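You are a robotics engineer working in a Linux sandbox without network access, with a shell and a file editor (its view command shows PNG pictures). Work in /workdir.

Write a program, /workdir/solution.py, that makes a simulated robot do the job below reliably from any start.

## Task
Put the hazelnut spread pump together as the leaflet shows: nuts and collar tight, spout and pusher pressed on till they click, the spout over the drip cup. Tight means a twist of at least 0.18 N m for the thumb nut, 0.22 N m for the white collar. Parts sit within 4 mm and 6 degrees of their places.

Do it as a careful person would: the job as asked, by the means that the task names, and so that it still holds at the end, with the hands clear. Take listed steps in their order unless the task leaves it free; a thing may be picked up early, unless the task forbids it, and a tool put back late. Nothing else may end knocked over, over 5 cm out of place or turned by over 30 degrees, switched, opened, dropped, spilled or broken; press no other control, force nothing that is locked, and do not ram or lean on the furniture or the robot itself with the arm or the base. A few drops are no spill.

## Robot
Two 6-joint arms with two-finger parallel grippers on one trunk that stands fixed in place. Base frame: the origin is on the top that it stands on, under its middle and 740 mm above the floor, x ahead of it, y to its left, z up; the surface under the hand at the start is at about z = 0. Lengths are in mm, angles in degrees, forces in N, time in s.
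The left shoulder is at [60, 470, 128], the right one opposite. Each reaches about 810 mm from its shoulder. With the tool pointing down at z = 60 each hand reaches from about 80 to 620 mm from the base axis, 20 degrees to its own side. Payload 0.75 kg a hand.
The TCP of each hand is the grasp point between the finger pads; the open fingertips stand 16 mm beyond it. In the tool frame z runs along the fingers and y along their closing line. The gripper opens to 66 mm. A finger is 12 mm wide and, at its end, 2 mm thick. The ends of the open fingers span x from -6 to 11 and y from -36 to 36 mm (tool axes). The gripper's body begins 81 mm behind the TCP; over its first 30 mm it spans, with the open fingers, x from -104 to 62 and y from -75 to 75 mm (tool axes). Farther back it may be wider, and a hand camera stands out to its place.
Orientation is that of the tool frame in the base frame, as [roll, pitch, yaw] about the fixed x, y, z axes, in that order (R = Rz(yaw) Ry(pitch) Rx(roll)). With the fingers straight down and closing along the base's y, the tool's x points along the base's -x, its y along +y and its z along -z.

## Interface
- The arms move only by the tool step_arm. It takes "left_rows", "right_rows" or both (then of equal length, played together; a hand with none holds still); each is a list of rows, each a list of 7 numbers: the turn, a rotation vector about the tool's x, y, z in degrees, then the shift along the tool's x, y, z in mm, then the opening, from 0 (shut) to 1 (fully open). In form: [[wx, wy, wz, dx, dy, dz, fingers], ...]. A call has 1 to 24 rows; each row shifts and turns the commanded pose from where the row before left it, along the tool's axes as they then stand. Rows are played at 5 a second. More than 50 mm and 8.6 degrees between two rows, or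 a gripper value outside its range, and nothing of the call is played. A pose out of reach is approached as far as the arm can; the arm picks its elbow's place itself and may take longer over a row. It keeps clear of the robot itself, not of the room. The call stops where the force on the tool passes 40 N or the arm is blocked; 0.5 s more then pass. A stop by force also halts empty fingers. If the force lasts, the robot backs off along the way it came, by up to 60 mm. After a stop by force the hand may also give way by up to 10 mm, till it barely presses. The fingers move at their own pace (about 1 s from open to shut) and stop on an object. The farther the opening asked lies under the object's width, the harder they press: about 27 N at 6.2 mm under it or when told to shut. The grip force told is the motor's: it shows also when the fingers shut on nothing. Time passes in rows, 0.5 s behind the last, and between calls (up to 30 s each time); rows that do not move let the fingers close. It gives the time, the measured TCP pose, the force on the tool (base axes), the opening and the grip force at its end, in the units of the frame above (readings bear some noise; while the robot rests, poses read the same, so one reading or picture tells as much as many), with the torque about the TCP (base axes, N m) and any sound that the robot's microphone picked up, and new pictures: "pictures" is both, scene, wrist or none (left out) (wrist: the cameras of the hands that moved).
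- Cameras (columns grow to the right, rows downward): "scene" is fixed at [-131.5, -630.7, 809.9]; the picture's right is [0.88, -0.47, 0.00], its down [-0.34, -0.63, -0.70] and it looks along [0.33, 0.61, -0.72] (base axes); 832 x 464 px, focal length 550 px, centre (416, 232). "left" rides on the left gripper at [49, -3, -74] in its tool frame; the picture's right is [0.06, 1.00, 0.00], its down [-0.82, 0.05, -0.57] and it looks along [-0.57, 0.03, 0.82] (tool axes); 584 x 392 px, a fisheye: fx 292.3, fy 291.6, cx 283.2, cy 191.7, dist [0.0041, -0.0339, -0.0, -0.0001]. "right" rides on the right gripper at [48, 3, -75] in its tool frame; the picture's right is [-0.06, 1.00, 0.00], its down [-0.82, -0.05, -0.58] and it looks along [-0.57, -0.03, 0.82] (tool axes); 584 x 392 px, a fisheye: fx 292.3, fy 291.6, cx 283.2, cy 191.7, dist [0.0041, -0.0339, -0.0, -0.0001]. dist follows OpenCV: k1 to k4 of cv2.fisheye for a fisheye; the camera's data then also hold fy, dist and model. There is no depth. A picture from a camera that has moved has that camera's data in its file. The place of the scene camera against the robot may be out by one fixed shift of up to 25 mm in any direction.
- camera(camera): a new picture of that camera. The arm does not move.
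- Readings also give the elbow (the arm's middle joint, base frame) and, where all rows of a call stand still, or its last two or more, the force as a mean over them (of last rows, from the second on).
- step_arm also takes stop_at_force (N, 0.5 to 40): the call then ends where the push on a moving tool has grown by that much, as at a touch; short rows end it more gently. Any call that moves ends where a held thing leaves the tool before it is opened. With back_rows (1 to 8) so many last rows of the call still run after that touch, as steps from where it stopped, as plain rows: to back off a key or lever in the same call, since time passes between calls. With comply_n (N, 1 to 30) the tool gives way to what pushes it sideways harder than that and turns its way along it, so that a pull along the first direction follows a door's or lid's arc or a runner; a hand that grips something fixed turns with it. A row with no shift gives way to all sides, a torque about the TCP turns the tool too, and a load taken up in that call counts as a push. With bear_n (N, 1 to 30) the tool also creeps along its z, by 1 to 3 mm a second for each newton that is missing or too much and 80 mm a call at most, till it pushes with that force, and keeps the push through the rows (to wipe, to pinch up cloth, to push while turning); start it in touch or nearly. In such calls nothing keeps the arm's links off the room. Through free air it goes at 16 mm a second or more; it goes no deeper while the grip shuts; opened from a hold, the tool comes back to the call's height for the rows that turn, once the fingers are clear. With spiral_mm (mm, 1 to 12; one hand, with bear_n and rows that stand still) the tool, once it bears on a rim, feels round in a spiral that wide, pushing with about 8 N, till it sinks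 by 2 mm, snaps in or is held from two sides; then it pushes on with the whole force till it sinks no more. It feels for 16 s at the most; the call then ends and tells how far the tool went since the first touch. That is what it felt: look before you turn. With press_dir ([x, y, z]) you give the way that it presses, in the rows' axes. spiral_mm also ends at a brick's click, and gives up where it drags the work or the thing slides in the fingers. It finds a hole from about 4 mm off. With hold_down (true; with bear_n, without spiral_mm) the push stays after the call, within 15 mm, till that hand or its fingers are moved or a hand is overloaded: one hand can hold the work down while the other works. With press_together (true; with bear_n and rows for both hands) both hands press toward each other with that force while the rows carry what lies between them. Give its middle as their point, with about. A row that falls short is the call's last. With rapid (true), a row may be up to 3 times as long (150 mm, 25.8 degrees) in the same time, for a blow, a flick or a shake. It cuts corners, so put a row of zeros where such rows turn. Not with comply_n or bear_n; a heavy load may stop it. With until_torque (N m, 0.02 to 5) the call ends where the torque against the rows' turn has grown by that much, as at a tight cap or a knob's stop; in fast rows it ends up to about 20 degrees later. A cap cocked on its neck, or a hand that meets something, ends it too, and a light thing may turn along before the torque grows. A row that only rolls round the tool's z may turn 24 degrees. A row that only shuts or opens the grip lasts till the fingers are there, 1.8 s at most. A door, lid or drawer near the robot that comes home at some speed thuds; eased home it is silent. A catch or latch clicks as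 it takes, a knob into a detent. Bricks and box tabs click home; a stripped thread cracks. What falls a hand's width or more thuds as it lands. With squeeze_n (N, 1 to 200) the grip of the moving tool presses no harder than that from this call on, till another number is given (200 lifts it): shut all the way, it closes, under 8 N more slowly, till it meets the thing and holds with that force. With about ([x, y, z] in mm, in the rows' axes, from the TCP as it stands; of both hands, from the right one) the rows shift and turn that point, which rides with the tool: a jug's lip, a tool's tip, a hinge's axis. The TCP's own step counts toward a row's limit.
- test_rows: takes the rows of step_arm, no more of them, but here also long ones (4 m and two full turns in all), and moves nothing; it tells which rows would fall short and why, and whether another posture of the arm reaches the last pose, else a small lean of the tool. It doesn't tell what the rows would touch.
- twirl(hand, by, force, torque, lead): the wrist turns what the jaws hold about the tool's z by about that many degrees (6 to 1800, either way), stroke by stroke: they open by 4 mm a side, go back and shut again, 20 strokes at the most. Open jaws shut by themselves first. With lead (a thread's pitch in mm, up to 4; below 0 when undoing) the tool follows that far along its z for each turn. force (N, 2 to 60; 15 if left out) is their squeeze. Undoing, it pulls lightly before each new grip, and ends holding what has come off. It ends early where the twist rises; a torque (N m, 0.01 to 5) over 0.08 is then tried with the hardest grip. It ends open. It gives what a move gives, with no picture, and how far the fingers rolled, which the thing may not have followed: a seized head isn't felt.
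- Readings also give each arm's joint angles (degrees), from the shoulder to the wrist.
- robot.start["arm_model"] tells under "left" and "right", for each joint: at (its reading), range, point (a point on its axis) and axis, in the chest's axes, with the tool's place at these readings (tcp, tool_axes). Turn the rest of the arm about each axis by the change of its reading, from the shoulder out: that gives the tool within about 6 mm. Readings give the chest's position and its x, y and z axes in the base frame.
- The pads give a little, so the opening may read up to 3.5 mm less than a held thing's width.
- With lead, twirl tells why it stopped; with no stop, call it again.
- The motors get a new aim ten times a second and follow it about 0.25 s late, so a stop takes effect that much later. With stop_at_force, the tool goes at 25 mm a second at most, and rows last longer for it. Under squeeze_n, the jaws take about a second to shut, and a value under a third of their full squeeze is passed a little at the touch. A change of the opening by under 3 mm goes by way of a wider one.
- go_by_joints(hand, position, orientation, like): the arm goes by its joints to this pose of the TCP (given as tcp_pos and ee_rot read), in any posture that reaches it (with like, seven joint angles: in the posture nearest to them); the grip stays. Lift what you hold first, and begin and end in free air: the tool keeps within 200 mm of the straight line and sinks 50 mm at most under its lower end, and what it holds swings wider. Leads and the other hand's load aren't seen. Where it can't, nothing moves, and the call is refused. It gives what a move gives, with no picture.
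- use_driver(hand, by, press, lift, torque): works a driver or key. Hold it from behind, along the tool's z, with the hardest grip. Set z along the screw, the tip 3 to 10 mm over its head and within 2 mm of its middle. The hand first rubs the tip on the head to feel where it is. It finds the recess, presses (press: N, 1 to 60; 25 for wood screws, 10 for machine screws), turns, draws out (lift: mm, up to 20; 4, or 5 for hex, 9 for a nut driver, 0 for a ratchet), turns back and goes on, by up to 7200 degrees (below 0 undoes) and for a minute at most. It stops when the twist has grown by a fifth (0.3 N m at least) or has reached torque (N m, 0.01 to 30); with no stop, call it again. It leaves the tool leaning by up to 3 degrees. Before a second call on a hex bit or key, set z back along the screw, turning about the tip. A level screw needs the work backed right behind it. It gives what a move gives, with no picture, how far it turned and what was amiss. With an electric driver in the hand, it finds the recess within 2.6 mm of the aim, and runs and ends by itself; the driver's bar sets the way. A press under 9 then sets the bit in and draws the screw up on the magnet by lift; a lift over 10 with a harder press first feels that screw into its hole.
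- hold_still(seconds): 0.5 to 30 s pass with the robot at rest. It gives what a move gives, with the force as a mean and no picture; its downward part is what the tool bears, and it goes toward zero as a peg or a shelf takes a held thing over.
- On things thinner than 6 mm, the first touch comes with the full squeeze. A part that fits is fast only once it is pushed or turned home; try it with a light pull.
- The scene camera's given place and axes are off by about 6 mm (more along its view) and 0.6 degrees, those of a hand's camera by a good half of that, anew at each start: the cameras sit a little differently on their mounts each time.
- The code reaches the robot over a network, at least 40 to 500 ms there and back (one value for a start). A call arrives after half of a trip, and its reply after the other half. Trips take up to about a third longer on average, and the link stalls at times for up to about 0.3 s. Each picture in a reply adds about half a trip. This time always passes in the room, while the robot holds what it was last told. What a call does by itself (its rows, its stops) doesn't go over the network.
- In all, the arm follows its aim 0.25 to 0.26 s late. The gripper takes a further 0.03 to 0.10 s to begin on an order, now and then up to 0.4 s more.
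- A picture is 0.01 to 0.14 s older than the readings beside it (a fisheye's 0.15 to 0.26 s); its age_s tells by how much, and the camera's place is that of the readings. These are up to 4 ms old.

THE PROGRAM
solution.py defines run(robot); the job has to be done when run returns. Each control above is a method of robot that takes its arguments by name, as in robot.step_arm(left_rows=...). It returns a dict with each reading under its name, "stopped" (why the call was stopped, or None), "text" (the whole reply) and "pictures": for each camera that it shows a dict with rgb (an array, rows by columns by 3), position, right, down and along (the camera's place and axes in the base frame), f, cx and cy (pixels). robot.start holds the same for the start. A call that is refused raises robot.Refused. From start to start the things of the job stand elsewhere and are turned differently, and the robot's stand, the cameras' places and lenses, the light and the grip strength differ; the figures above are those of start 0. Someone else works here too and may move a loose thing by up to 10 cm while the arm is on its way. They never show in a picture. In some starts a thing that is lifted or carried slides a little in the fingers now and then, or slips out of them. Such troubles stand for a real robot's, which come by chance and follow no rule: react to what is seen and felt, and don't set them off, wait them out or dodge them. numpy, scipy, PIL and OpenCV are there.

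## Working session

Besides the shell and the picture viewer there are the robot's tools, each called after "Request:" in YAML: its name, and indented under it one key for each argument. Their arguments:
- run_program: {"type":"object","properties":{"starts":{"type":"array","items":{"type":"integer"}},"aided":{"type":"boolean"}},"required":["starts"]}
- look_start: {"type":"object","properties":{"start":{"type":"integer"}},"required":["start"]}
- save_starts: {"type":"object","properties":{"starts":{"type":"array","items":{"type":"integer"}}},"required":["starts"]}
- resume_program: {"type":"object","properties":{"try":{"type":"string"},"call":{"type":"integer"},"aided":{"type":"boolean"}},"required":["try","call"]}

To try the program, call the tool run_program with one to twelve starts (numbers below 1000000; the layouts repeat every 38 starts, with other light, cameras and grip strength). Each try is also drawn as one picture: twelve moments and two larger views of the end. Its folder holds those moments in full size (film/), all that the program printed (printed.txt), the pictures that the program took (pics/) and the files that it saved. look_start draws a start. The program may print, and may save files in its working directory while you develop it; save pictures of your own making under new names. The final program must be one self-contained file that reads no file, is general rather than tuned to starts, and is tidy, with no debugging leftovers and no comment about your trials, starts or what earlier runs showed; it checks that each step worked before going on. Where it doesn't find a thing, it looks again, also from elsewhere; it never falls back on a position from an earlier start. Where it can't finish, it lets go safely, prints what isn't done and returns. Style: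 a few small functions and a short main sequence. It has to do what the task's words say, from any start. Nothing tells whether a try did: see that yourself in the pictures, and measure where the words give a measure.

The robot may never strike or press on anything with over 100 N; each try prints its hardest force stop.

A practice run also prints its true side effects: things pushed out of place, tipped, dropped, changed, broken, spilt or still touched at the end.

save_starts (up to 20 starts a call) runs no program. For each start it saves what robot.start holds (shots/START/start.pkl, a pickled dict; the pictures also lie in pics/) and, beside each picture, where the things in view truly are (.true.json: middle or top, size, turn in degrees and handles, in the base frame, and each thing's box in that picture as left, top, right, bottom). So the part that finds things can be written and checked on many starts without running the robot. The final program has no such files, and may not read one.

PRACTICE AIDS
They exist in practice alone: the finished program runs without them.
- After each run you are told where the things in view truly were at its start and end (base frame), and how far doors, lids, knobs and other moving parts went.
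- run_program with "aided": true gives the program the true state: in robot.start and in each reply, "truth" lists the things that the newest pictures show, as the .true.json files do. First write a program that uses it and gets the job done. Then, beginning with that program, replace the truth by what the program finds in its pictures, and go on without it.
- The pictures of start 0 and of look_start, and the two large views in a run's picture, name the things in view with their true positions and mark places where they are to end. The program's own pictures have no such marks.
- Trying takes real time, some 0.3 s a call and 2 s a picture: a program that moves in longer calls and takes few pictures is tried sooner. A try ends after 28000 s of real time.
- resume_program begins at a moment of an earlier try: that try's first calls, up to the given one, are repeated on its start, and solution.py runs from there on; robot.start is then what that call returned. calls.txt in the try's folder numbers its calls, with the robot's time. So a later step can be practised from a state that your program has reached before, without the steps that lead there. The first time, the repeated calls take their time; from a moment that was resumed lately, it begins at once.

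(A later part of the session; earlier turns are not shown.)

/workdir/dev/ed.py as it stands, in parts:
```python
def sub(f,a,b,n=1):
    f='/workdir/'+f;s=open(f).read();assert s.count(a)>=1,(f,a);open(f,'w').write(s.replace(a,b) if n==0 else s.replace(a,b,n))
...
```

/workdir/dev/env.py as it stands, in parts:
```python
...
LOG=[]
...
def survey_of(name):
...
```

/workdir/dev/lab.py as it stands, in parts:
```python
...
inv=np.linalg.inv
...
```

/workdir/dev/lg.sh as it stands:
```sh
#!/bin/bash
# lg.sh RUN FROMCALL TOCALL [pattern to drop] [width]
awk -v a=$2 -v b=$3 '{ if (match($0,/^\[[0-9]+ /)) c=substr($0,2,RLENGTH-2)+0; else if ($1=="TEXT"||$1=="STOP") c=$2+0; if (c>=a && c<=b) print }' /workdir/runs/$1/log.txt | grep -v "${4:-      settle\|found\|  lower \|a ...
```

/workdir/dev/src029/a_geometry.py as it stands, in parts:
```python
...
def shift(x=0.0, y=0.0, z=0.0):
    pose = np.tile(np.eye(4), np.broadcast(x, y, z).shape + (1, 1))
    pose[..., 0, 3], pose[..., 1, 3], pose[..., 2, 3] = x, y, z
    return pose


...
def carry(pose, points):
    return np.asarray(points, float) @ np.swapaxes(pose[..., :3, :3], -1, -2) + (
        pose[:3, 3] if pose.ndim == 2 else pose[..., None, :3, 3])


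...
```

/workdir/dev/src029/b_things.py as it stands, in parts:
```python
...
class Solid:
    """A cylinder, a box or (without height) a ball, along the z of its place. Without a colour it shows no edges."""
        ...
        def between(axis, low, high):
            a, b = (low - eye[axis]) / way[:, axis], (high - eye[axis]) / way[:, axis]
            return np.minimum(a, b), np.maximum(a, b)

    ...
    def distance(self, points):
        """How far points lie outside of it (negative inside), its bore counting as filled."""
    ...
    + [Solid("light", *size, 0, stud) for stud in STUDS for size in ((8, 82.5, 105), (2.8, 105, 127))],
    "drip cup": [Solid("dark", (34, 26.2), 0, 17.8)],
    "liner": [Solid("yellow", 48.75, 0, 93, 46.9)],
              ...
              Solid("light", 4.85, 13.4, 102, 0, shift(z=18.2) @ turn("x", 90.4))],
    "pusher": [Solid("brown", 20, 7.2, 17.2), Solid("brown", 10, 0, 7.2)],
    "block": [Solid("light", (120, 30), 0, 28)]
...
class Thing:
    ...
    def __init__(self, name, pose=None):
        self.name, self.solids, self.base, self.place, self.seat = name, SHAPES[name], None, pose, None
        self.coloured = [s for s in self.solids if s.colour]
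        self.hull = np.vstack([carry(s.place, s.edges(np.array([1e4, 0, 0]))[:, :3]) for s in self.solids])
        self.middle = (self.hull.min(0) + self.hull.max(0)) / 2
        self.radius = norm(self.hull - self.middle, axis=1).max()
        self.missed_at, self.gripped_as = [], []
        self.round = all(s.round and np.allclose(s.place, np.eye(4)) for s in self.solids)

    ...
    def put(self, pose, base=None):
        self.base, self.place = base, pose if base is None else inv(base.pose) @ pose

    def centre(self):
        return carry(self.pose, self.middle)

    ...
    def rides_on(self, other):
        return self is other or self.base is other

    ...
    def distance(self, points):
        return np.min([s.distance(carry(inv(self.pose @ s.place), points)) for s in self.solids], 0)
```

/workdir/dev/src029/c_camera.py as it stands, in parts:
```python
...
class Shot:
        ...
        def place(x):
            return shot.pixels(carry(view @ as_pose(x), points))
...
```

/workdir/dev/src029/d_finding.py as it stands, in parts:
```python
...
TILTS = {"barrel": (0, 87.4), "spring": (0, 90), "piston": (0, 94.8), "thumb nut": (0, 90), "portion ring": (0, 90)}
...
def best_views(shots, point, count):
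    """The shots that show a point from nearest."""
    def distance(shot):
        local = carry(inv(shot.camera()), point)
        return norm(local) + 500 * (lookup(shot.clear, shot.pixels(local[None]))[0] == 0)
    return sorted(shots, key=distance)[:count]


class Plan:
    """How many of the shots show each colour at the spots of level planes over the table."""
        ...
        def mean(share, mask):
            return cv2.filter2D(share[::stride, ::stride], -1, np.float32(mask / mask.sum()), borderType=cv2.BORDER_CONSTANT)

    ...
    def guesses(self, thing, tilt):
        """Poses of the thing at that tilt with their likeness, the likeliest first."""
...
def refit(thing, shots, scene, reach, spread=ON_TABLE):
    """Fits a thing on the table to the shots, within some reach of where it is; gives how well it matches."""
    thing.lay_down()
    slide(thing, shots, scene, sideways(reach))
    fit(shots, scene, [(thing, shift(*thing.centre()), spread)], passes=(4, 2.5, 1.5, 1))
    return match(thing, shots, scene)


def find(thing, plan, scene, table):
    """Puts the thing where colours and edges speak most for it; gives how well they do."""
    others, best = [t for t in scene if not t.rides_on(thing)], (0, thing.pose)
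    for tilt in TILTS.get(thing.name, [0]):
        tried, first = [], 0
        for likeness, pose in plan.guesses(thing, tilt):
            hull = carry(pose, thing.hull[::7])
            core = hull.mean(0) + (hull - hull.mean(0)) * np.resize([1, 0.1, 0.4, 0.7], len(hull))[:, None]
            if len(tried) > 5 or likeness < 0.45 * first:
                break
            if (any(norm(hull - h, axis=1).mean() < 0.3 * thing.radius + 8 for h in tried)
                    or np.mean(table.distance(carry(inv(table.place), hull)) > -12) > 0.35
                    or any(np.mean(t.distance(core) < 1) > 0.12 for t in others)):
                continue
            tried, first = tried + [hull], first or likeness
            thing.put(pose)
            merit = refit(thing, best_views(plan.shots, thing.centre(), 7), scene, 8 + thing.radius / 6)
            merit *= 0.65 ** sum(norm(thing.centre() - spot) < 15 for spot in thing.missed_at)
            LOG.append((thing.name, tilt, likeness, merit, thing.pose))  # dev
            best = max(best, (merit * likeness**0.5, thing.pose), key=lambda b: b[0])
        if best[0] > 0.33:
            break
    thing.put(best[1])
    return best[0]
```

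```bash
cd /workdir/runs; for r in 029*; do awk -v r=${r#029_start} '/\] == /{name=$4" "$5; lean=$NF} /SLIP/{print r, name, lean, $0}' $r/log.txt; done | sed 's/  */ /g; s/\[ /[/g; s/ \]/]/g' | cut -c1-250; cat 029*/log.txt | grep -c " load "
```

```text
39 drip cup 0.0 [76 139] <5> load 0.33 0.47 1.7 [0. 0. 0.3 -0.1 -0.2 -0.] SLIP [-0. -9. -0.9 -1.2 0.2 4.1] | mine-true [9.7 0.9 -3.] t9.7/4
39 drip cup 0.0 [80 146] <6> load 0.33 0.47 1.7 [0.1 0. -0. -0. -0. -0.] SLIP [0.2 2. -1.1 3.2 0.5 -1.3] | mine [0.9 -106.6 62.] t2.0 true [0.9 -107.6 62.] t9 y-1 [46.0, 78.0]
39 drip cup 0.0 [94 163] <8> load 0.21 0.42 2.3 [-0. -0.1 -0.3 -0.1 0.2 -0.] SLIP [-0.3 0.3 -0.5 1.3 0.8 -2.7] | mine [1.3 -104.1 16.] t0.9 true [0. -103.7 16.] t0 y-2 [7.0, 25.0]
39 liner 1.19 0.0 [116 190] <14> load 0.23 0.57 2.2 [0.3 0.1 0.1 -0. -0.2 0.] SLIP [0.5 -0.1 0.2 2.2 -1.3 0.3] | mine-true [7.8 2.1 0.2] t1.5/1
39 barrel 5.52 48.0 [473 718] <61> load 0.41 0.66 39.9 [0.3 0.1 -1.3 -0. 0.3 -0.] SLIP [-0.3 2.7 0.2 -0.4 0.1 0.3] | mine [-1.6 -0.3 85.7] t1.6 true [0.9 -0.9 84.] t1 y129 [23.0, 146.0]
39 ball 5.99 40.0 [501 758] <68> load 0.29 0.5 14.3 [0. 0. 0. 0.1 -0. 0.1] SLIP [-0. -6. 0.1 1.8 0.1 -1.8] | mine [-6. 0.8 192.3] t7.3 true [-3.5 0.2 191.] t1 y-40 [183.0, 200.0]
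39 piston 5.44 48.0 [611 905] <88> load 0.43 0.6 10.6 [-0.1 0.1 0.3 -0.1 -0. -0.] SLIP [-0.1 5.4 0.5 -1.5 -0.1 2.7] | mine [-0.3 -1. 145.9] t4.9 true [2.1 -1.6 145.] t0 y-173 [99.0, 191.0]
39 pusher 6.66 48.0 [910 1349] <130> load 0.31 0.41 38.7 [-0. -0. 0.1 0.1 -0.1 0.] SLIP [0.3 3.3 -0.2 4.5 0. -8.] | mine [-16.4 2.9 273.2] t1.1 true [-5.6 0.7 271.] t1 y-4 [260.0, 282.0]
42 drip cup 0.0 [77 168] <5> load 0.23 0.4 1.8 [-0. -0.1 0.4 -0.1 -0.1 0.] SLIP [0.7 -2. 1. -0.1 -0.7 0.7] | mine-true [1.8 1.2 0.2] t2.5/3
42 drip cup 0.0 [82 179] <6> load 0.34 0.57 1.8 [0.1 0.1 0.4 0. 0. 0.1] SLIP [-1. -6.1 -1.3 0.4 -1.1 2.9] | mine [2.2 -100.4 57.] t8.5 true [2. -100. 59.] t2 y1 [49.0, 69.0]
42 liner 2.29 16.0 [117 234] <14> load 0.12 0.49 2.2 [0.1 -0.1 0.4 -0. -0.4 0.] SLIP [1.4 -2.7 -0.4 1.2 -1.7 5.7] | mine-true [-0.2 -0.9 1.3] t3.2/3
42 cover 3.65 24.0 [193 364] <26> load 0.32 0.49 43.4 [-0.3 0.7 0.3 -0.1 -0.2 0.2] SLIP [-0.5 2.4 0.1 -0.2 -0. -0.1] | mine [0.2 0.4 117.4] t0.7 true [0. 0. 119.] t1 y-180 [106.0, 132.0]
42 piston 1.36 24.0 [613 1128] <88> load 0.46 0.61 10.5 [-0. -0. 0.1 -0. 0.1 -0.] SLIP [-0. -2.4 0.1 3. 0.1 -4.7] | mine [2.3 -1.9 147.6] t3.9 true [1. -1. 145.] t1 y163 [99.0, 191.0]
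42 collar 11.79 60.0 [637 1175] <94> load 0.12 0.5 54.0 [-0.1 0.1 0.5 -0.1 0.2 -0.1] SLIP [0.1 1.6 -0.5 -0.7 0.4 0.1] | mine [-41.4 134.4 64.4] t1.9 true [-42. 134. 64.] t1 y-29 [50.0, 78.0]
42 collar 11.79 60.0 [682 1277] <97> load 0.05 0.29 53.3 [-0. 0. 0. -0. 0. -0.] SLIP [-0.2 10.8 1.5 -5.7 -0.3 1.1] | mine [-45.4 138.6 78.4] t10.2 true [-42. 138. 74.] t16 y-34 [50.0, 99.0]
42 collar 11.79 60.0 [692 1295] <98> load 0.27 0.49 53.3 [0. -0.2 -0.2 0.1 0. 0.1] SLIP [-0.1 4.9 0.3 3.6 0.3 -2.2] | mine [-39.3 140.1 69.4] t4.8 true [-40. 139. 68.] t5 y-33 [50.0, 86.0]
42 collar 11.79 60.0 [732 1370] <103> load 0.12 0.51 52.6 [-0. 0.2 0.7 0.2 -0.4 0.1] SLIP [0.1 -1.7 -1.3 1.9 0.1 0.5] | mine [-43.2 139.3 70.9] t4.5 true [-45. 138. 69.] t4 y-34 [53.0, 86.0]
44 drip cup 8.0 [76 138] <5> load 0.32 0.51 1.8 [0.1 0.1 -0.8 0.1 -0.2 0.1] SLIP [1.4 0.6 -0.9 0.3 -0.8 -0.8] | mine-true [0.1 -0.8 -0.4] t0.8/2
44 drip cup 8.0 [80 146] <6> load 0.26 0.52 1.8 [0.2 0. -0.4 0.1 -0.2 0.] SLIP [-3.2 1.2 -0.1 0.8 -0.9 6.5] | mine [3.5 -101.5 58.8] t4.3 true [3.1 -101.9 57.] t2 y-1 [47.0, 68.0]
44 drip cup 8.0 [90 158] <8> load 0.27 0.42 2.6 [-0.2 0.1 0.2 -0. -0.2 0.] SLIP [-1. 0.7 1. -0.5 -0.6 0.3] | mine [1.9 -102.8 15.3] t1.7 true [0.1 -101.5 18.] t4 y-1 [7.0, 29.0]
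44 liner 2.68 24.0 [112 185] <14> load 0.15 0.45 3.4 [-0.2 -0. 0.1 -0. -0.1 0.] SLIP [-0.8 1.2 0.3 4.2 -0.5 5.8] | mine-true [-0.3 -1.8 -1.5] t1.6/2
44 liner 2.68 24.0 [138 218] <17> load 0.28 0.47 3.3 [0.5 -0. 0. 0. -0. -0.1] SLIP [0.9 2.3 -0.5 -0.2 0.2 -0.2] | mine [1.2 -0.4 58.5] t1.9 true [0.7 1.2 61.] t1 y-23 [12.0, 109.0]
44 thumb nut 40.0 [204 309] <32> load 0.51 0.59 26.9 [-0. 0.1 0.1 0.1 -0.1 -0.] SLIP [-0.3 1.8 0.7 0.7 -0.1 -1.4] | mine-true [0.7 0.8 1.2] t2.5/1
44 thumb nut 16.0 [323 510] <45> load 0.6 0.69 26.7 [0.1 0.1 -0.1 0.1 -0.1 0.] SLIP [0.5 2.7 -0.4 -0. -0. -0.5] | mine-true [-0.2 -0.1 -0.7] t3.7/1
44 ball 2.48 16.0 [489 761] <67> load 0.11 0.47 13.9 [0. -0. -0. -0. -0. -0.] SLIP [0. -3. 0. 1.5 0. -4.3] | mine-true [-1.9 -0.7 3.8] t3.3/40
44 collar 1.23 16.0 [647 966] <97> load 0.37 0.47 54.4 [-0.2 0. 0.2 -0.1 -0.2 0.] SLIP [-0.4 1.2 0.4 -0.2 -0.4 -0.2] | mine [-0.4 0.7 141.6] t0.9 true [-0.1 0.2 141.] t0 y-161 [127.0, 155.0]
45 ferry drip 0.0 [70 156] <3> load 0.29 0.51 1.7 [0. -0. -0.1 -0.1 -0.1 -0.] SLIP [-1. -9.2 -0.6 0.9 -1.6 2.6] | mine-true [0.9 1.3 -2.3] t9.8/3
45 ferry drip 0.0 [74 166] <4> load 0.53 0.63 1.7 [0.1 0.2 -0.1 0.3 -0.1 0.] SLIP [-0.1 7.3 -0.2 -0.9 -0.2 -2.] | mine-true [3.1 0.8 3.] t7.0/10
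45 drip cup 16.0 [107 227] <9> load 0.42 0.53 1.7 [0.4 -0.1 0. -0.2 -1. 0.1] SLIP [1.9 -3.7 -0.6 -0.4 -1.6 -1.5] | mine-true [3.4 -0.7 1.7] t4.1/2
45 drip cup 16.0 [207 422] <17> load 0.22 0.52 2.0 [0.1 -0. 0.1 -0.1 -0. 0.] SLIP [1.8 -3.9 -1. -0.5 -1.3 -2.2] | mine-true [3.6 -0.6 2.5] t4.4/2
45 liner 1.26 0.0 [244 488] <26> load 0.28 0.51 3.5 [0.1 -0.7 0.3 0. -0.1 -0.1] SLIP [-0.1 0.1 -0.1 -1.2 0.7 -1.3] | mine-true [1.4 2.9 -0.1] t0.3/0
45 liner 1.26 0.0 [248 497] <27> load 0.51 0.6 3.5 [-0.1 0.1 -0. -0. 0.2 -0.] SLIP [0.1 -0.1 -0. 0.1 0.4 1.4] | mine [1. 0.4 148.6] t0.6 true [0.4 0. 149.] t1 y-120 [102.0, 196.0]
45 portion ring 16.0 [857 1602] <118> load 0.66 0.75 22.4 [-0.1 0. 0.1 -0.3 -0.1 0.] SLIP [0.1 1. -0. -1. -0.1 1.7] | mine-true [0.7 2.2 -3.] t1.6/2
45 portion ring 16.0 [883 1644] <121> load 0.43 0.54 22.3 [-0. 0. 0. 0.1 0. 0.1] SLIP [0.2 -1.7 -0.2 -2.1 0. 3.6] | mine [0.9 2.6 154.1] t3.0 true [-1.6 -0. 157.] t2 y171 [149.0, 166.0]
47 drip cup 8.0 [77 170] <5> load 0.34 0.46 1.9 [0.2 -0.1 -0.5 0.3 0.2 0.] SLIP [1.8 0.2 -0.5 -0. 0.3 2.] | mine-true [5.2 -0.8 -2.7] t2.0/3
47 liner 1.14 0.0 [185 371] <17> load 0.42 0.54 3.5 [-0.1 -0. 0.7 -0. -0.5 -0.1] SLIP [0.2 -0.2 0.7 0. -1. -1.3] | mine-true [4. 0.4 0.2] t0.6/1
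48 drip cup 8.0 [78 169] <5> load 0.36 0.55 1.9 [0.1 -0.1 -0.8 0. -0.1 0.] SLIP [-0.5 0.5 -1.2 -0.5 -1.2 2.1] | mine-true [5.6 -2.6 -0.2] t1.8/2
48 drip cup 8.0 [93 201] <8> load 0.16 0.48 2.2 [-0. -0. 0.3 -0. -0.2 0.] SLIP [-0.3 -3.4 0.7 2.3 -0.3 1.1] | mine [-0. -101.9 18.1] t4.2 true [-1.4 -102. 16.] t0 y-1 [7.0, 25.0]
48 liner 2.14 16.0 [115 237] <14> load 0.13 0.56 2.5 [0.1 -0. 0. 0. 0.2 0.] SLIP [-0.1 0. -0.9 3.6 -1.7 -0.9] | mine-true [3.4 -2.5 0.7] t0.3/0
48 thumb nut 32.0 [235 447] <35> load 0.39 0.5 26.5 [-0. 0.3 0. 0.3 -0. 0.2] SLIP [-0.2 2. 0.3 1.6 -0.1 -2.3] | mine [70.2 -1.2 128.] t1.9 true [72. 0.3 127.] t0 y-98 [119.0, 135.0]
48 piston 2.11 32.0 [1030 1727] <101> load 0.4 0.54 10.5 [-0. 0. 0. 0.1 -0. 0.] SLIP [0. 6.1 0. -1.5 -0.1 2.6] | mine [-0.7 -1.7 145.3] t4.7 true [0.3 0. 145.] t1 y-177 [99.0, 191.0]
48 collar 1.98 24.0 [1054 1767] <107> load 0.47 0.58 53.6 [-0.2 0.6 0.3 -0.1 -0.1 0.1] SLIP [-0.3 0.6 0.6 -1.2 -0.4 1.4] | mine-true [2.7 -1.4 -4.3] t1.0/0
53 drip cup 0.0 [75 144] <5> load 0.32 0.57 2.1 [0.1 0. -0.2 0.1 -0.3 0.] SLIP [-0.5 0.5 -0.9 -0.4 -1.4 1.7] | mine-true [-2. -0.4 -0.8] t2.1/1
53 liner 1.12 0.0 [110 193] <14> load 0.18 0.5 3.0 [-0.2 -0. -0.7 0.1 -0.4 -0.] SLIP [-0.5 0.1 -1.1 3.6 -1.1 -1.6] | mine-true [-2.3 2.6 -0.] t0.6/1
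53 liner 1.12 0.0 [133 224] <17> load 0.39 0.48 3.0 [-0.1 0.1 -0.1 0. 0. 0.] SLIP [0.7 -1.4 -0.5 -0.7 -0.1 -0.2] | mine [1.2 -0.6 61.2] t1.5 true [-0.4 -1. 61.] t1 y52 [13.0, 108.0]
53 ball 5.56 40.0 [536 891] <73> load 0.08 0.31 14.2 [0. -0. -0. -0. -0. -0.] SLIP [-0. -9.1 0.1 1.2 0.1 -3.3] | mine-true [-0.1 3. 1.2] t9.7/2
53 piston 1.33 24.0 [642 1042] <94> load 0.46 0.58 10.5 [-0.1 0.1 0.1 0. 0. -0.] SLIP [0.2 7.5 -0.3 -1.8 0.1 1.7] | mine [-0.4 -1. 144.1] t6.6 true [0.6 -0. 145.] t0 y-51 [99.0, 191.0]
53 portion ring 40.0 [750 1208] <112> load 0.53 0.68 22.7 [-0. 0.3 0.1 0. 0.1 0.1] SLIP [-0.1 0.6 0.3 -1. 0.1 1.8] | mine [127.2 15.4 65.] t0.5 true [127.9 15.8 64.] t0 y145 [56.0, 72.0]
53 ferry spout 32.0 [796 1279] <120> load 0.47 0.56 9.0 [-0.2 0.1 -0.1 0.1 -0.1 0.] SLIP [-1.4 -4.2 -0.6 1.2 -0. -0.6] | mine-true [-2.3 2.5 0.8] t6.2/2
57 drip cup 0.0 [78 161] <5> load 0.28 0.43 2.0 [-0. 0. -0.2 -0.1 0.2 0.] SLIP [-0.3 -2.9 -0.8 0.6 0.7 2.] | mine-true [-4.5 -1. -0.5] t4.4/3
57 drip cup 0.0 [82 169] <6> load 0.35 0.44 2.0 [0.2 0.2 -0.5 -0.1 -0. -0.] SLIP [1. 0.5 1.4 -1.4 0.5 -1.1] | mine [-5.7 -99.4 59.1] t3.6 true [-4.4 -100. 57.] t1 y179 [48.0, 67.0]
57 liner 1.2 0.0 [113 214] <14> load 0.27 0.53 3.1 [0.1 -0.2 0.8 0.1 0.3 -0.] SLIP [0.4 0. 0.9 2.9 0.7 0.] | mine-true [-3.2 0. 0.4] t0.4/1
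65 drip cup 0.0 [77 152] <5> load 0.27 0.45 1.9 [0. -0.2 0.3 -0. 0. 0.] SLIP [0.7 -1.8 -0.2 -0.6 0.1 2.] | mine-true [3. 2.4 -1.6] t2.2/4
65 drip cup 0.0 [82 162] <6> load 0.38 0.48 1.9 [-0. 0.3 0.6 0.2 -0.1 -0.] SLIP [-0.9 -7.7 0.7 1.8 -0.1 1.9] | mine [3.3 -101.5 58.4] t10.6 true [3. -103. 61.] t2 y-1 [51.0, 71.0]
65 thumb nut 40.0 [413 752] <49> load 0.44 0.53 26.8 [-0. 0.2 0.1 -0.1 -0. -0.] SLIP [0. 2. -0. -0.6 0. 0.8] | mine [-71.7 -0.2 173.8] t0.8 true [-70. 1. 173.] t2 y121 [165.0, 182.0]
65 thumb nut 40.0 [444 804] <51> load 0.19 0.52 26.1 [-0. 0.1 0.1 0.1 0.1 0.1] SLIP [-0. 5.2 0.1 -0.6 0. -0.9] | mine [-74.7 -1.3 128.6] t5.3 true [-72. 0. 128.] t4 y114 [119.0, 137.0]
65 ball 4.58 32.0 [598 1061] <70> load 0.3 0.59 14.5 [-0. -0. 0. -0.2 0.1 -0.1] SLIP [-0. 0.1 0. 0.6 0.1 -2.9] | mine-true [2.6 -0.1 2.1] t0.3/7
65 piston 3.01 32.0 [706 1212] <91> load 0.27 0.53 10.6 [-0. -0. 0.1 0. 0.1 0.] SLIP [0. 5.5 0. -1.7 -0. -0.3] | mine [-1.1 -1. 144.7] t5.1 true [0. 0. 145.] t0 y172 [99.0, 191.0]
65 collar 2.86 32.0 [731 1249] <97> load 0.11 0.57 53.7 [0. -0. -0.1 -0.1 -0. -0.] SLIP [0.1 0.1 -0.1 -2.1 -0.1 -2.] | mine-true [6.4 -0.4 1.3] t0.7/1
67 drip cup 0.0 [83 156] <6> load 0.31 0.52 1.8 [-0.1 0.3 -0.4 0.2 -0. -0.] SLIP [0.4 1.5 -0.1 -0.3 -1.6 4.7] | mine [4.4 -102.5 57.8] t1.4 true [3.5 -102.9 56.] t3 y-1 [45.0, 67.0]
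67 liner 1.62 8.0 [111 192] <14> load 0.2 0.55 2.1 [0. 0.3 -0.5 0. -0.2 -0.] SLIP [0.2 -0.1 -1. 1.6 -1.5 -0.1] | mine-true [5.2 -2.6 -0.] t0.4/0
67 barrel 4.5 40.0 [708 1097] <72> load 0.41 0.61 40.2 [0. 0.6 -0.1 -0.2 0. -0.1] SLIP [0.2 2.7 -0.4 -0.3 0. 0.7] | mine [-2.6 -2.4 86.3] t2.9 true [-1.4 -2.1 85.] t3 y-104 [23.0, 147.0]
67 collar 1.45 16.0 [887 1350] <109> load 0.41 0.55 54.4 [0.1 0.4 -0.1 0.2 0.1 0.2] SLIP [-0.2 2.1 0.2 -1. -0.2 1.1] | mine [0.4 -0.4 141.] t0.6 true [-0. -0.3 141.] t0 y131 [127.0, 155.0]
67 portion ring 24.0 [986 1502] <122> load 0.6 0.69 22.1 [0. -0. -0. -0.2 0. 0.] SLIP [-0.5 1.6 0.5 -0.8 -0. 1.6] | mine-true [4.4 -2.1 -2.1] t1.8/0
67 spout 8.1 48.0 [1038 1574] <133> load 0.34 0.44 8.7 [-0.2 0. 0.4 -0.1 -0.1 0.] SLIP [1.6 1.6 0.3 -2.6 0. 5.6] | mine-true [5.9 -2.1 -2.] t2.5/1
72 drip cup 0.0 [77 148] <5> load 0.31 0.46 1.8 [0. -0.1 0.4 -0.2 0.2 -0.] SLIP [1.4 -0.2 0. -0.9 0. 1.7] | mine-true [-1.2 0.4 -1.2] t0.8/2
72 liner 2.35 16.0 [111 198] <14> load 0.37 0.57 2.4 [0.3 -0. -0.2 -0. 0.6 -0.] SLIP [0.5 -0. -0.4 0.4 -1.3 -0.4] | mine-true [-1.5 2.6 -0.9] t1.3/1
72 piston 1.43 24.0 [586 975] <88> load 0.46 0.55 10.7 [-0.1 -0. 0.2 -0. 0. -0.] SLIP [-0. -1.1 0.1 2. -0.1 -2.8] | mine [2.6 -0.1 146.6] t2.4 true [2. 1. 145.] t1 y19 [99.0, 191.0]
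72 spout 2.29 24.0 [741 1211] <115> load 0.42 0.54 8.9 [0.2 -0. 0.4 0. -0.3 -0.] SLIP [1.3 -4.1 0.4 0.4 -0.1 -0.9] | mine-true [-3.6 4.4 -1.6] t4.5/2
75 drip cup -16.0 [78 168] <5> load 0.27 0.51 1.6 [0. 0. -0.5 0.1 -0.2 0.] SLIP [-0.2 -0.5 -0.4 0. -1.1 1.3] | mine-true [-0.6 1.5 -1.5] t2.2/4
75 drip cup -16.0 [83 180] <6> load 0.43 0.57 1.6 [0.6 -0.1 0.4 -0. -0. 0.2] SLIP [2.6 0.1 0.6 1.1 -0.1 -0.8] | mine [0.5 -99.5 57.6] t1.6 true [0.1 -99.4 58.] t1 y0 [48.0, 68.0]
75 liner 2.72 24.0 [113 228] <14> load 0.2 0.53 2.9 [-0. -0.1 0.3 0. 0.3 0.1] SLIP [-0.4 0.7 1.4 1.5 1.4 -0.] | mine-true [-0.4 2.4 1.4] t1.8/1
75 spout 1.83 16.0 [737 1350] <115> load 0.46 0.56 8.8 [-0. -0.1 0. -0. 0.2 -0.] SLIP [-0.1 -2.6 0.1 0.4 0.2 -0.9] | mine-true [-1.3 -0.1 1.8] t2.3/1
433
```

```bash
cd /workdir/dev; grep -h "out of reach" ../runs/02[89]_*/log.txt | grep -v "body" | cut -c1-220 | head; ./lg.sh 029_start48 1054 1200 "      settle\|found\|allow a\|stops so" 200 | head -60
```

```text
   TEXT 325 step_arm ['right hand out of reach, approached as far as the arm can: row 16 (row 16: joint 5 at its end (1 is at the shoulder); short by 14.0 mm and 8.0 degrees)']
   TEXT 326 step_arm ['right hand out of reach, approached as far as the arm can: row 1 (row 1: joint 5 at its end (1 is at the shoulder); short by 26.0 mm and 0.0 degrees)']
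   TEXT 422 step_arm ['right hand out of reach, approached as far as the arm can: row 4 (row 4: joint 6 at its end (1 is at the shoulder); short by 6.0 mm and 4.0 degrees)']
   TEXT 413 step_arm ['right hand out of reach, approached as far as the arm can: row 11 (row 11: joint 5 at its end (1 is at the shoulder); short by 19.0 mm and 0.0 degrees)']
   TEXT 790 step_arm ['right hand out of reach, approached as far as the arm can: row 6 (row 6: joint 5 at its end (1 is at the shoulder); short by 22.0 mm and 0.0 degrees)']
   TEXT 887 step_arm ['right hand out of reach, approached as far as the arm can: row 6 (row 6: joint 5 at its end (1 is at the shoulder); short by 24.0 mm and 0.0 degrees)']
   TEXT 983 step_arm ['right hand out of reach, approached as far as the arm can: row 6 (row 6: joint 5 at its end (1 is at the shoulder); short by 29.0 mm and 0.0 degrees)']
   TEXT 330 step_arm ['left hand out of reach, approached as far as the arm can: row 6 (row 6: joint 5 at its end (1 is at the shoulder); short by 30.0 mm and 0.0 degrees)']
[1054 1767] <107> load 0.47 0.58 53.6 [-0.2 0.6 0.3 -0.1 -0.1 0.1] SLIP [-0.3 0.6 0.6 -1.2 -0.4 1.4] | mine-true [2.7 -1.4 -4.3] t1.0/0
[1058 1776] <108> load 0.56 0.57 53.6 [0.1 0.3 -0.2 -0. -0. -0.1] kept [0.4 0.4 -0.5 0.1 0. -0.3] | mine [-1.4 -3.1 228.6] t2.0 true [-1.8 -2.9 227.] t3 y0 [212.0, 243.0]
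[1058 1776] <109> over 0.63 [0. -0. 0. 0.2 0. 0.3] | mine [-1.6 -3.1 228.3] t2.0 true [-1.8 -2.9 227.] t3 y0 [212.0, 243.0]
[1062 1783] settled 4 0.2 -0.73 [-0.1 -0.6 -0.2]
[1062 1783] lower 53.77 push -0.01 [0.1 0.2] [-0.1 -0.6 -0.2] [0.1 0.3 0. -0.3 0.4 0.3] | mine [0.1 -0.5 188.8] t0.7 true [-0.7 0. 188.] t1 y0 [173.0, 203.0]
[1063 1785] lower 50.79 push 0.92 [0.4 -0.1] [-0.1 -0.7 -0.2] [0.1 0.3 0.2 -0.4 0.1 0.5] | mine [0.3 -0.2 185.8] t0.8 true [0.3 0. 185.] t1 y0 [170.0, 200.0]
[1064 1786] lower 49.08 push 0.94 [0.5 -0.3] [0.1 -0.7 -0.1] [0. 0.4 -0. -0.2 0.3 0.3] | mine [0.5 -0.1 184.1] t0.8 true [0.3 0. 184.] t1 y0 [169.0, 199.0]
[1065 1788] lower 44.44 push 0.72 [0. 0.2] [-0. -0.4 -0.1] [0. 0.5 0.1 -0.3 0.3 0.3] | mine [0.1 -0.5 179.4] t0.5 true [0.3 0. 179.] t1 y0 [164.0, 194.0]
[1066 1789] lower 33.57 push 0.62 [0.5 -0.3] [-0. -0.6 -0.1] [0.1 0.4 0. -0.3 0.3 0.3] | mine [0.6 -0.2 168.6] t0.7 true [0.3 0. 168.] t1 y0 [153.0, 183.0]
[1067 1791] lower 22.79 push 0.49 [0.7 -0.8] [0. -0.7 -0.2] [0.1 0.4 -0.2 -0.2 0.4 0.3] | mine [1.1 -0.1 157.8] t0.8 true [0.3 0. 157.] t1 y0 [142.0, 172.0]
[1068 1792] lower 12.48 push 0.55 [0.2 -0.] [-0. -0.7 -0.1] [0.1 0.3 0.4 -0.3 -0.1 0.3] | mine [0.4 -0.6 147.5] t0.8 true [0.3 0. 147.] t1 y0 [132.0, 162.0]
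[1069 1794] lower 9.78 push 0.76 [-0.1 0.] [-0. -0.7 -0.1] [0.1 0.2 0.4 -0.3 0. 0.3] | mine [0.3 -0.9 144.8] t0.8 true [0.3 0. 144.] t1 y0 [129.0, 159.0]
[1070 1795] lower 6.66 push 1.27 [-0.2 0.3] [-0.1 -0.6 0.] [0.1 0.3 0.4 -0.3 0.1 0.2] | mine [0.1 -1. 141.7] t0.7 true [0.3 0. 141.] t0 y0 [127.0, 155.0]
[1071 1797] lower 6.56 push 9.11 [-0.1 0.3] [-0.1 -0.6 0.] [0.1 0.2 -0. -0.3 0.5 0.2] | mine [0.1 -0.9 141.6] t0.7 true [0.3 0. 141.] t0 y0 [127.0, 155.0]
[1072 1797] <110> load 0.52 0.58 53.5 [-0.1 0.6 0.2 0.1 -0. 0.1] kept [0.2 1.5 -0.2 0. 0.1 -0.] | mine [0.1 -0.9 141.4] t0.6 true [0.3 0. 141.] t0 y0 [127.0, 155.0]
[1076 1802] <111> pump 0.63 [-0.2 -0. 0. 0.1 -1.4 0.2] line:0.00 cove:0.69 barr:0.00 coll:0.53 drip:0.00 thum:0.58 thum:0.65 pist:0.59 | mine [0. -0. 38.] t0.1 true [0.3 0. 37.] t13 y-91 [27.0, 47.0]
[1076 1802] strokes left -150 150 15.0 (([40.5, 39.5, 46.1, 0.5, 81. , 3.5]), 578.8)
[1081 1810] <112> pump 0.66 [0.1 0. 0.2 -0.1 0.5 -0.2] line:0.00 cove:0.77 barr:0.00 coll:0.54 drip:0.00 thum:0.59 thum:0.60 pist:0.61 | mine [-0. -0. 38.] t0.2 true [0.3 0. 37.] t13 y-91 [27.0, 47.0]
[1086 1821] settled 4 0.5 -2.47 [0.2 0.5 -0.1]
 STOP 1088 stopped in row 4 (left hand): the torque grew by the amount asked; the commanded pose is now the measured one
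[1089 1826] stroke 0 70.86 True False -0.09 [-8.1 -3.1 -8.5] 52.1 | mine [0.6 -0.6 140.1] t0.5 true [-0.8 -3. 144.] t13 y-59 [122.0, 167.0]
[1096 1837] settled 5 0.8 1.9 [0. 0.8 -0.2]
[1097 1839] TROUBLE the fingers have missed the collar
[1161 1948] strokes left -150 150 9.0 (([39.3, 42.4, 39.9, 0.7, 90.1, 3.5]), 587.5)
[1166 1967] <113> pump 0.65 [0.1 0.1 1.2 -0.8 1.6 -0.3] line:0.00 cove:0.72 barr:0.00 coll:0.53 drip:0.01 thum:0.57 thum:0.66 pist:0.60 | mine [0. -0. 38.] t0.2 true [1.2 -1.7 37.] t4 y-93 [28.0, 46.0
[1171 1978] settled 4 0.18 -1.62 [0.2 0.7 0.1]
[1173 1985] stroke 0 286.44 False False 0.02 [-1.2 1.3 -5.4] 53.8 | mine [0.4 -0.4 140.1] t0.2 true [0.3 -0.5 138.] t0 y-5 [124.0, 152.0]
[1176 1992] settled 1 1.21 1.08 [0.1 -0. -0.]
[1179 2005] stroke 1 286.78 False False -0.02 [-1.7 0.4 -2.4] 53.8 | mine [-0. 0. 137.8] t0.2 true [0.3 -0.5 136.] t0 y55 [122.0, 150.0]
[1181 2010] settled 0 0.36 1.01 [0.3 -0.4 -0.4]
 STOP 1183 stopped in row 15 (left hand): the torque grew by the amount asked; the commanded pose is now the measured one
[1184 2018] stroke 2 118.77 True True -0.19 [-1.7 0.9 -0.1] 53.9 | mine [-0. 0. 135.7] t0.2 true [0.3 -0.5 135.] t0 y-69 [121.0, 149.0]
[1190 2026] settled 3 1.2 -2.23 [0.1 -0.1 -0.2]
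[1192 2029] tighten [0.0, 0.38] 53.5 [-16.4, 11.7, -12.4] | mine [-0. 0. 135.] t0.2 true [0.3 -0.5 135.] t0 y-69 [121.0, 149.0]
[1195 2033] <114> pump 0.57 [-0. 0.1 0.1 -0.3 -0.1 -0.3] line:0.00 cove:0.71 barr:0.00 coll:0.49 drip:0.56 thum:0.54 thum:0.58 pist:0.37 | mine [-0. -0. 38.] t0.2 true [1.2 -1.7 37.] t4 y-93 [28.0, 45
[1199 2040] settled 2 0.03 -0.59 [0.4 -0.4 0.2]
```

```bash
cd /workdir/dev; cat t_spout.py; OMP_NUM_THREADS=1 python3 t_spout.py 029 2>&1 | cut -c1-260 | head -40; cat ../runs/029*/log.txt | grep " stroke " | sed 's/.*\] *stroke//; s/\[ */[/' | python3 -c "
import sys,re,numpy as np
v=np.array([[float(x) for x in re.search(r'\[(.*?)\]',l)[1].split()] for l in sys.stdin]);d=np.hypot(v[:,0],v[:,1]);print(len(d),np.percentile(d,[50,75,90,95,99,100]).round(1))"
```

```text
from env import *
for run in sorted(glob.glob(f'/workdir/runs/{sys.argv[1]}*')):
    out=[]
    for st in states(run):
        sp=[x for x in st['scene'] if x[0]=='spout'][0];T={NAMES.get(t['name']):t for t in st['truth']}
        if 'spout' not in T or 'housing' not in T or T['spout']['centre'][2]<185 or T['spout']['centre'][2]>200: continue
        y=(T['spout']['yaw']-T['housing']['yaw']+180)%360-180
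        out.append(f"{st['tag'].strip()} {as_steps(sp[2])[2] if sp[3] is not None else 0:.1f}/{y:.0f}")
    if out: print(run[-2:],' | '.join(out))
39 pump -3.0/-4 | pump -4.0/-4 | pump -4.0/-4 | on table -4.0/-4 | on table -4.0/-4 | on table -4.0/-4 | on table -4.0/-4 | pump -0.1/-4 | pump -0.1/-4 | on table -0.1/-4 | on table -0.1/-4 | load -0.1/-4 | load -0.1/-4 | over -0.1/-4
44 pump 2.3/3 | pump 2.9/3 | pump 2.9/3 | on table 2.9/3 | on table 2.9/3 | load 2.9/3 | load 2.9/3 | over 2.9/3 | pump 2.0/2
45 pump 0.9/0 | pump 0.3/0 | pump 0.3/0 | on table 0.3/0 | on table 0.3/0 | load 0.3/0 | load 0.3/0 | over 0.3/0 | pump 1.3/1
53 pump -0.0/-1 | pump 0.3/-1 | pump 0.3/-1 | on table 0.3/-1 | on table 0.3/-1 | load 0.3/-1 | load 0.3/-1 | over 0.3/-1 | pump 0.0/-1
65 pump 0.3/0 | pump 0.7/0 | pump 0.7/0 | on table 0.7/0 | on table 0.7/0 | load 0.7/0 | load 0.7/0 | over 0.7/0 | pump 0.0/0
67 pump -0.2/-1 | pump -1.5/-1 | pump -1.5/-1 | on table -1.5/-1 | on table -1.5/-1 | load -1.5/-1 | load -1.5/-1 | over -1.5/-1 | pump -1.7/-1
72 pump -2.0/0 | pump 0.2/0 | pump 0.2/0 | on table 0.2/0 | on table 0.2/0 | load 0.2/0 | load 0.2/0 | over 0.2/0 | pump 1.0/1
75 pump -0.4/1 | pump -2.0/1 | pump -2.0/1 | on table -2.0/1 | on table -2.0/1 | load -2.0/1 | load -2.0/1 | over -2.0/1 | pump -0.5/1
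288 [1.1 1.6 2.2 2.5 3.4 8.7]
```

```bash
cd /workdir/dev; for s in 44 39; do a=$(grep "== spout" ../runs/029_start$s/log.txt | head -1 | sed 's/^\[\([0-9]*\).*/\1/'); b=$(grep "== pusher" ../runs/029_start$s/log.txt | head -1 | sed 's/^\[\([0-9]*\).*/\1/'); ./lg.sh 029_start$s $a $((b-1)) "      settle\|found\|allow a\|stops so" 230 | sed 's/\[[-0-9. ]*\] \[[-0-9. ]*\] |/|/' | cut -c1-170; done
```

```text
[783 1162] == spout 2.63 right (([74.2, 47. , 55. , 22.1, 81.5, -101.1]), 562.5) (([56.7, 25.9, 58.1, -14.2, 75.2, 30.6]), 556.3) lean 24.0
[783 1162] view 25 15
[790 1172] <115> pump 0.54 [-0.1 0.1 0.4 0.9 0.2 -0.6] line:0.00 cove:0.53 barr:0.00 coll:0.58 drip:0.33 port:0.58 thum:0.58 thum:0.60 pist:0.57 | mine [0. 0. 38.] t0.1 t
[790 1172] <116> pump 0.54 [-0.1 0.1 0.4 0.9 0.2 -0.6] line:0.02 cove:0.54 barr:0.00 coll:0.54 drip:0.38 port:0.54 thum:0.47 thum:0.56 pist:0.53 | mine [0. 0. 38.] t0.1 t
[795 1182] <117> on table 0.44 [0.3 3. -0.1] | mine-true [-0.7 0. 0.4] t0.0/0
[800 1189] settled 5 0.87 -1.7 [0.5 0.1 -0.2]
[801 1189] <118> on table 0.41 [-0.6 -0.1 -0.4] | mine-true [-1.3 -0.1 0.] t0.0/0
[801 1189] settled 0 0.5 -1.34 [0.3 0.1 -0.8]
[804 1193] <119> load 0.53 0.55 8.9 [-0.2 -0.5 -0.6 -0.4 -0. -0.1] kept [-0.4 -0.1 -0.7 -0.8 -0.1 0.7] | mine-true [-2.1 0.1 -0.9] t0.4/0
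[809 1202] <120> load 0.46 0.47 8.9 [-0. 0.1 -0.1 -0.1 -0. -0.] kept [-0.1 -0. -0.1 0.1 -0. -0.5] | mine [1.6 -50.5 235.5] t0.4 true [2.5 -51.3 234.] t1 y1 [214.0, 253.0]
[809 1202] <121> over 0.61 [-0. 0. -0. -0.1 -0.2 0.] | mine [1.7 -50.3 235.5] t0.4 true [2.5 -51.3 234.] t1 y1 [214.0, 253.0]
[813 1208] settled 4 0.47 -1.17 [-0.6 -0.3 0.]
[813 1208] lower 19.83 push 1.1 [-0.1 0.5] | mine [-0. -48.3 215.8] t0.6 true [0.7 -49.1 214.] t1 y1 [195.0, 233.0]
[814 1209] lower 19.71 push -0.21 [0.6 0.3] | mine [0.2 -47.7 215.4] t0.6 true [0.7 -49.1 213.] t0 y1 [195.0, 232.0]
[815 1210] lower 16.09 push 2.91 [0. -0.5] | mine [0.9 -48.2 212.] t0.3 true [1.7 -49.2 210.] t0 y1 [191.0, 229.0]
[816 1211] lower 14.1 push 3.0 [-0.1 -0.8] | mine [1.2 -48.5 209.9] t0.5 true [1.7 -49.2 208.] t0 y1 [189.0, 226.0]
[817 1212] lower 14.01 push 4.05 [-0.3 -1.1] | mine [1.6 -48.7 209.6] t0.8 true [2.6 -50.3 207.] t1 y1 [188.0, 226.0]
[817 1212] feel 0 3 [0.3 1.1 -0.]
[819 1221] lower 14.93 push -2.52 [-0.7 -0.5] | mine [0.8 -49.1 210.5] t1.1 true [2.7 -49.4 206.] t4 y3 [183.0, 228.0]
[820 1222] lower 14.84 push 1.65 [-0.4 -0.2] | mine [0.6 -48.8 210.3] t1.3 true [2.7 -49.4 205.] t4 y3 [182.0, 228.0]
[821 1223] lower 10.53 push 2.07 [-0.5 -0.1] | mine [0.6 -48.9 206.1] t1.1 true [2.7 -49.4 201.] t4 y3 [178.0, 224.0]
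[822 1224] lower 7.63 push 1.68 [-0.6 -0.1] | mine [0.7 -48.9 203.2] t1.0 true [2.7 -49.4 198.] t4 y3 [176.0, 221.0]
[823 1225] lower 5.94 push 1.66 [-0.5 0.1] | mine [0.6 -48.8 201.5] t1.1 true [2.7 -49.4 197.] t4 y3 [174.0, 219.0]
[824 1226] lower 4.05 push 3.95 [-0.1 0.8] | mine [0. -48.3 199.5] t1.3 true [1.7 -49.2 195.] t4 y3 [172.0, 217.0]
[825 1228] lower 3.66 push 4.91 [-0.2 0.5] | mine [0.3 -48.6 199.] t1.5 true [2.7 -49.4 194.] t5 y3 [171.0, 217.0]
[825 1228] press 3.66 push 4.91 [-0.2 0.5] | mine [0.3 -48.6 199.] t1.5 true [2.7 -49.4 194.] t5 y3 [171.0, 217.0]
[826 1229] press 3.34 push 1.66 [0.1 -0.2] | mine [0.9 -48.4 198.6] t1.5 true [2.7 -49.4 194.] t5 y3 [171.0, 217.0]
[827 1230] press 2.82 push -1.81 [-0.6 -0.8] | mine [1.4 -49.1 198.2] t1.2 true [3.7 -49.5 193.] t4 y3 [171.0, 216.0]
[828 1231] press 2.73 push 1.42 [-0.5 -0.8] | mine [1.4 -49. 198.1] t1.2 true [3.7 -49.5 193.] t4 y3 [170.0, 216.0]
[829 1232] press 2.3 push -6.01 [-0.5 -1.] | mine [1.2 -48.9 198.] t0.7 true [3.7 -49.5 193.] t4 y3 [171.0, 216.0]
 TEXT 830 step_arm ['heard: snap']
[830 1234] press 2.19 push -1.02 [-0.5 -0.9] | mine [1. -48.9 197.9] t0.7 true [3.7 -49.5 193.] t3 y3 [172.0, 215.0]
[760 1122] <110> pump 0.68 [0. -0.1 0.1 1.3 -0.7 -0.3] line:0.00 cove:0.68 barr:0.00 coll:0.72 drip:0.00 port:0.58 thum:0.00 thum:0.53 pist:0.67 
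saved step10.pkl at call 760
[760 1122] == spout 6.37 right (([52. , 38.9, 79.6, 9.9, 110.4, -169.]), 502.3) (([68.3, 31.8, 56.8, -11.2, 46.4, 17.4]), 559.3) lean 48.0
[760 1122] view 25 30
[767 1130] <111> pump 0.6 [0.2 0.1 -0.3 -0.5 0.9 -0.] line:0.22 cove:0.45 barr:0.00 coll:0.60 drip:0.47 port:0.62 thum:0.64 thum:0.53 pist:0.48 
[767 1130] <112> pump 0.6 [0.2 0.1 -0.3 -0.5 0.9 -0.] line:0.00 cove:0.62 barr:0.00 coll:0.59 drip:0.54 port:0.55 thum:0.58 thum:0.47 pist:0.49 
[772 1141] <113> on table 0.51 [-1.1 -1.2 -0.3] | mine-true [8.6 0.5 0.2] t0.0/0
[775 1146] settled 3 0.21 0.66 [0.7 0. 0.1]
[776 1146] <114> on table 0.48 [0.4 0.4 1.1] | mine-true [8.9 0.9 1.3] t0.0/0
[776 1146] settled 0 0.65 -0.44 [1. 0. 0.3]
[779 1149] <115> load 0.47 0.54 8.6 [-0. -0.1 -0. -0.1 -0.2 0.] kept [0.6 0.3 0.5 -1.3 -0. 1.9] | mine-true [9.4 0.5 1.3] t0.4/1
[784 1160] <116> load 0.46 0.51 8.6 [-0. 0.4 0.3 -0.3 -0. -0.1] kept [0.7 -0. 0.9 -1.2 0.2 1.9] | mine [-2.6 -49.9 229.1] t1.1 true [-0.7 -51.5 228.] t1 y-1 [210.0, 247.0
[784 1160] <117> over 0.59 [0. -0. 0. -0.3 -0.1 -0.2] | mine [-2.3 -49.7 229.3] t1.1 true [-0.7 -51.5 228.] t1 y-1 [210.0, 247.0]
[790 1168] settled 6 0.55 -1.98 [0.1 -0.1 0.1]
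[790 1168] lower 19.02 push -4.24 [0.1 -0.5] | mine [-0.3 -48. 215.1] t0.2 true [1. -50.1 214.] t0 y-2 [195.0, 233.0]
[791 1169] lower 18.1 push -1.64 [-0. -0.5] | mine [-0.2 -47.9 214.1] t0.3 true [0. -50.3 213.] t0 y-2 [194.0, 232.0]
[792 1170] lower 16.21 push 0.74 [-0.2 -0.1] | mine [0.1 -47.7 212.2] t0.4 true [1. -50.1 211.] t0 y-2 [192.0, 230.0]
[793 1171] lower 13.3 push 3.03 [0.1 0.4] | mine [0.6 -47.9 209.3] t0.4 true [0. -50.3 208.] t1 y-2 [189.0, 226.0]
[794 1173] lower 12.82 push 4.4 [0.3 0.7] | mine [0.9 -48. 208.9] t0.3 true [0. -50.3 207.] t2 y-3 [187.0, 226.0]
[794 1173] feel 0 3 [-0.3 -0.7 -0.]
[796 1181] lower 2.2 push -5.58 [-0.6 -0.6] | mine [-0.6 -47.4 198.2] t0.8 true [-2.2 -49.8 196.] t3 y-4 [176.0, 216.0]
[797 1182] lower 2.31 push -1.92 [-0.5 -0.3] | mine [-0.4 -47.5 198.4] t0.7 true [-2.2 -49.8 196.] t3 y-4 [176.0, 216.0]
 TEXT 798 step_arm ['heard: snap']
[798 1183] press 1.04 push 4.5 [-0.3 1.] | mine [1.1 -47.4 197.1] t0.4 true [-0.2 -49.4 195.] t2 y-4 [175.0, 215.0]
```

```bash
cd /workdir/dev; python3 - <<'E'
from ed import *
# models
sub('src/b_things.py','''"drip cup": [Solid("dark", (34, 26.2), 0, 17.8)],''','''"drip cup": [Solid("dark", (35, 27.5), 0, 17.8, (32.6, 25.1)), Solid(None, (33, 26), 0, 2)],''')
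sub('src/b_things.py','''"pusher": [Solid("brown", 20, 7.2, 17.2), Solid("brown", 10, 0, 7.2)],''','''"pusher": [Solid("brown", 20, 7.2, 17.2), Solid("brown", 10, 0, 7.2),
               Solid("brown", 19.5, 0, 0, 0, shift(z=17.2) @ np.diag([1, 1, 0.2, 1]))],''')
sub('src/b_things.py','np.allclose(s.place, np.eye(4)) for','np.allclose(s.place[:2], np.eye(2, 4)) for')
# find
between('src/d_finding.py','def find(thing',None,'''def has_room(thing, scene, table):
    """Whether the thing, where it is, lies on the table and within no other thing."""
    hull = carry(thing.pose, thing.hull[::7])
    core = hull.mean(0) + (hull - hull.mean(0)) * np.resize([1, 0.1, 0.4, 0.7], len(hull))[:, None]
    return (np.mean(table.distance(carry(inv(table.place), hull)) > -12) < 0.35
            and all(np.mean(t.distance(core) < 1) < 0.12 for t in scene if not t.rides_on(thing)))


def find(thing, plan, scene, table):
    """Puts the thing where colours and edges speak most for it; gives how well they do."""
    best = (0, thing.pose)
    for tilt in TILTS.get(thing.name, [0]):
        tried, first = [], 0
        for likeness, pose in plan.guesses(thing, tilt):
            if len(tried) > 5 or likeness < 0.45 * first:
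                break
            thing.put(pose)
            hull = carry(pose, thing.hull[::7])
            if any(norm(hull - h, axis=1).mean() < 0.3 * thing.radius + 8 for h in tried) or not has_room(thing, scene, table):
                continue
            tried, first = tried + [hull], first or likeness
            merit = refit(thing, best_views(plan.shots, thing.centre(), 7), scene, 8 + thing.radius / 6)
            merit *= has_room(thing, scene, table) * 0.65 ** sum(norm(thing.centre() - spot) < 15 for spot in thing.missed_at)
            LOG.append((thing.name, tilt, likeness, merit, thing.pose))  # dev
            best = max(best, (merit * likeness**0.5, thing.pose), key=lambda b: b[0])
        if best[0] > 0.33:
            break
    thing.put(best[1])
    return best[0]
''')
E
cat t_survey.py; OMP_NUM_THREADS=1 python3 - <<'E'
from env import *
arms,S,scene,table,T=survey_of('029_57')
plan=Plan(S);sp=[t for t in scene if t.name=='spring'][0];print(sp.centre());sp.put(NOWHERE);LOG.clear()
print(find(sp,plan,scene,table),sp.centre(),sp.pose[:3,2])
for n,t,l,m,p in LOG: print(t,round(l,2),round(m,2),carry(p,sp.middle),p[:3,2])
print([t for t in T if 'spring' in t['name']])
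E
```

```text
from env import *
import env
from t_bundle import score
class Replay:
    class Refused(Exception): pass
    def __init__(s,run):
        f=run+'/svy.pkl'
        if not os.path.exists(f): pickle.dump(load(run)[:75],open(f,'wb'))
        s.L=pickle.load(open(f,'rb'));s.start=s.L[0][2];s.k=0;s.last=s.start;s.T={}
    def __getattr__(s,n):
        def f(**kw):
            if n!='camera':
                while s.k+1<len(s.L) and s.L[s.k+1][0]!='camera': s.k+=1;s.last=s.L[s.k][2]
                return s.last
            s.k+=1;assert s.L[s.k][0]=='camera';r=s.L[s.k][2]
            for t in r.get('truth',[]): s.T[(t['name'],tuple(np.round(np.array(t['centre'])/8)))]=t
            return r
        return f
Hand.play=lambda self,path,still=2: still==3 and self.call('step_arm')
Hand.fix_aim=lambda self: None
M={}
def nt(*a,**k):
    if a[0]=='found': M[id(k['things'][0])]=a[2]
env.note=nt
pre=sys.argv[1]
for s in sys.argv[2:]:
    R=Replay(f'/workdir/runs/{pre}_start{s}');b=Bench(R);t0=time.process_time();survey(b);out=[]
    for t in b.scene[1:]:
        T=[x for x in R.T.values() if NAMES.get(x['name'])==t.name]
        if not T: out.append(t.name[:4]+' ?');continue
        x=min(T,key=lambda x:norm(x['centre']-t.centre()));d=t.centre()-x['centre']
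        if t.name!='housing' and t.name!='leaflet' and (norm(d[:2])>6 or M.get(id(t),1)<.3 or (t.pose[2,2]<.5)!=(x['tilt']>45)): out.append(f"{t.name[:4]} m{M.get(id(t),1):.2f} {d.round(0)} t{x['tilt']:.0f}/{np.degrees(np.arccos(t.pose[2,2])):.0f}")
    print(s,f'{time.process_time()-t0:.0f}s',score(s,b.hands) if pre=='028' else '',' | '.join(out),flush=True)
[491.04 397.55  11.8 ]
0.2146183913611164 [ 242.56 -202.53   11.8 ] [-0.15 -0.99 -0.  ]
0 0.39 0.25 [ 243.16 -189.36   34.85] [0. 0. 1.]
0 0.32 0.24 [ 238.24 -233.34   34.85] [-0.  0.  1.]
0 0.26 0.0 [490.74 372.57  34.85] [-0.  0.  1.]
0 0.21 0.15 [ 272.37 -175.56   34.85] [0. 0. 1.]
90 0.5 0.3 [ 242.56 -202.53   11.8 ] [-0.15 -0.99 -0.  ]
90 0.48 0.31 [ 242.79 -202.23   11.8 ] [ 0.23  0.97 -0.  ]
90 0.47 0.31 [ 242.89 -202.25   11.8 ] [ 0.22  0.98 -0.  ]
90 0.44 0.0 [516.21 417.56  11.8 ] [-1.    0.01  0.  ]
90 0.43 0.0 [491.04 397.55  11.8 ] [ 0. -1.  0.]
90 0.39 0.32 [507.97  16.94  11.8 ] [ 1.   -0.06  0.  ]
[{'name': 'return spring', 'centre': [245.0, -206.0, 11.0], 'size': [24.0, 23.0, 70.0], 'yaw': 172.0, 'tilt': 90, 'foot_top_z': [-3.0, 26.0]}]
```

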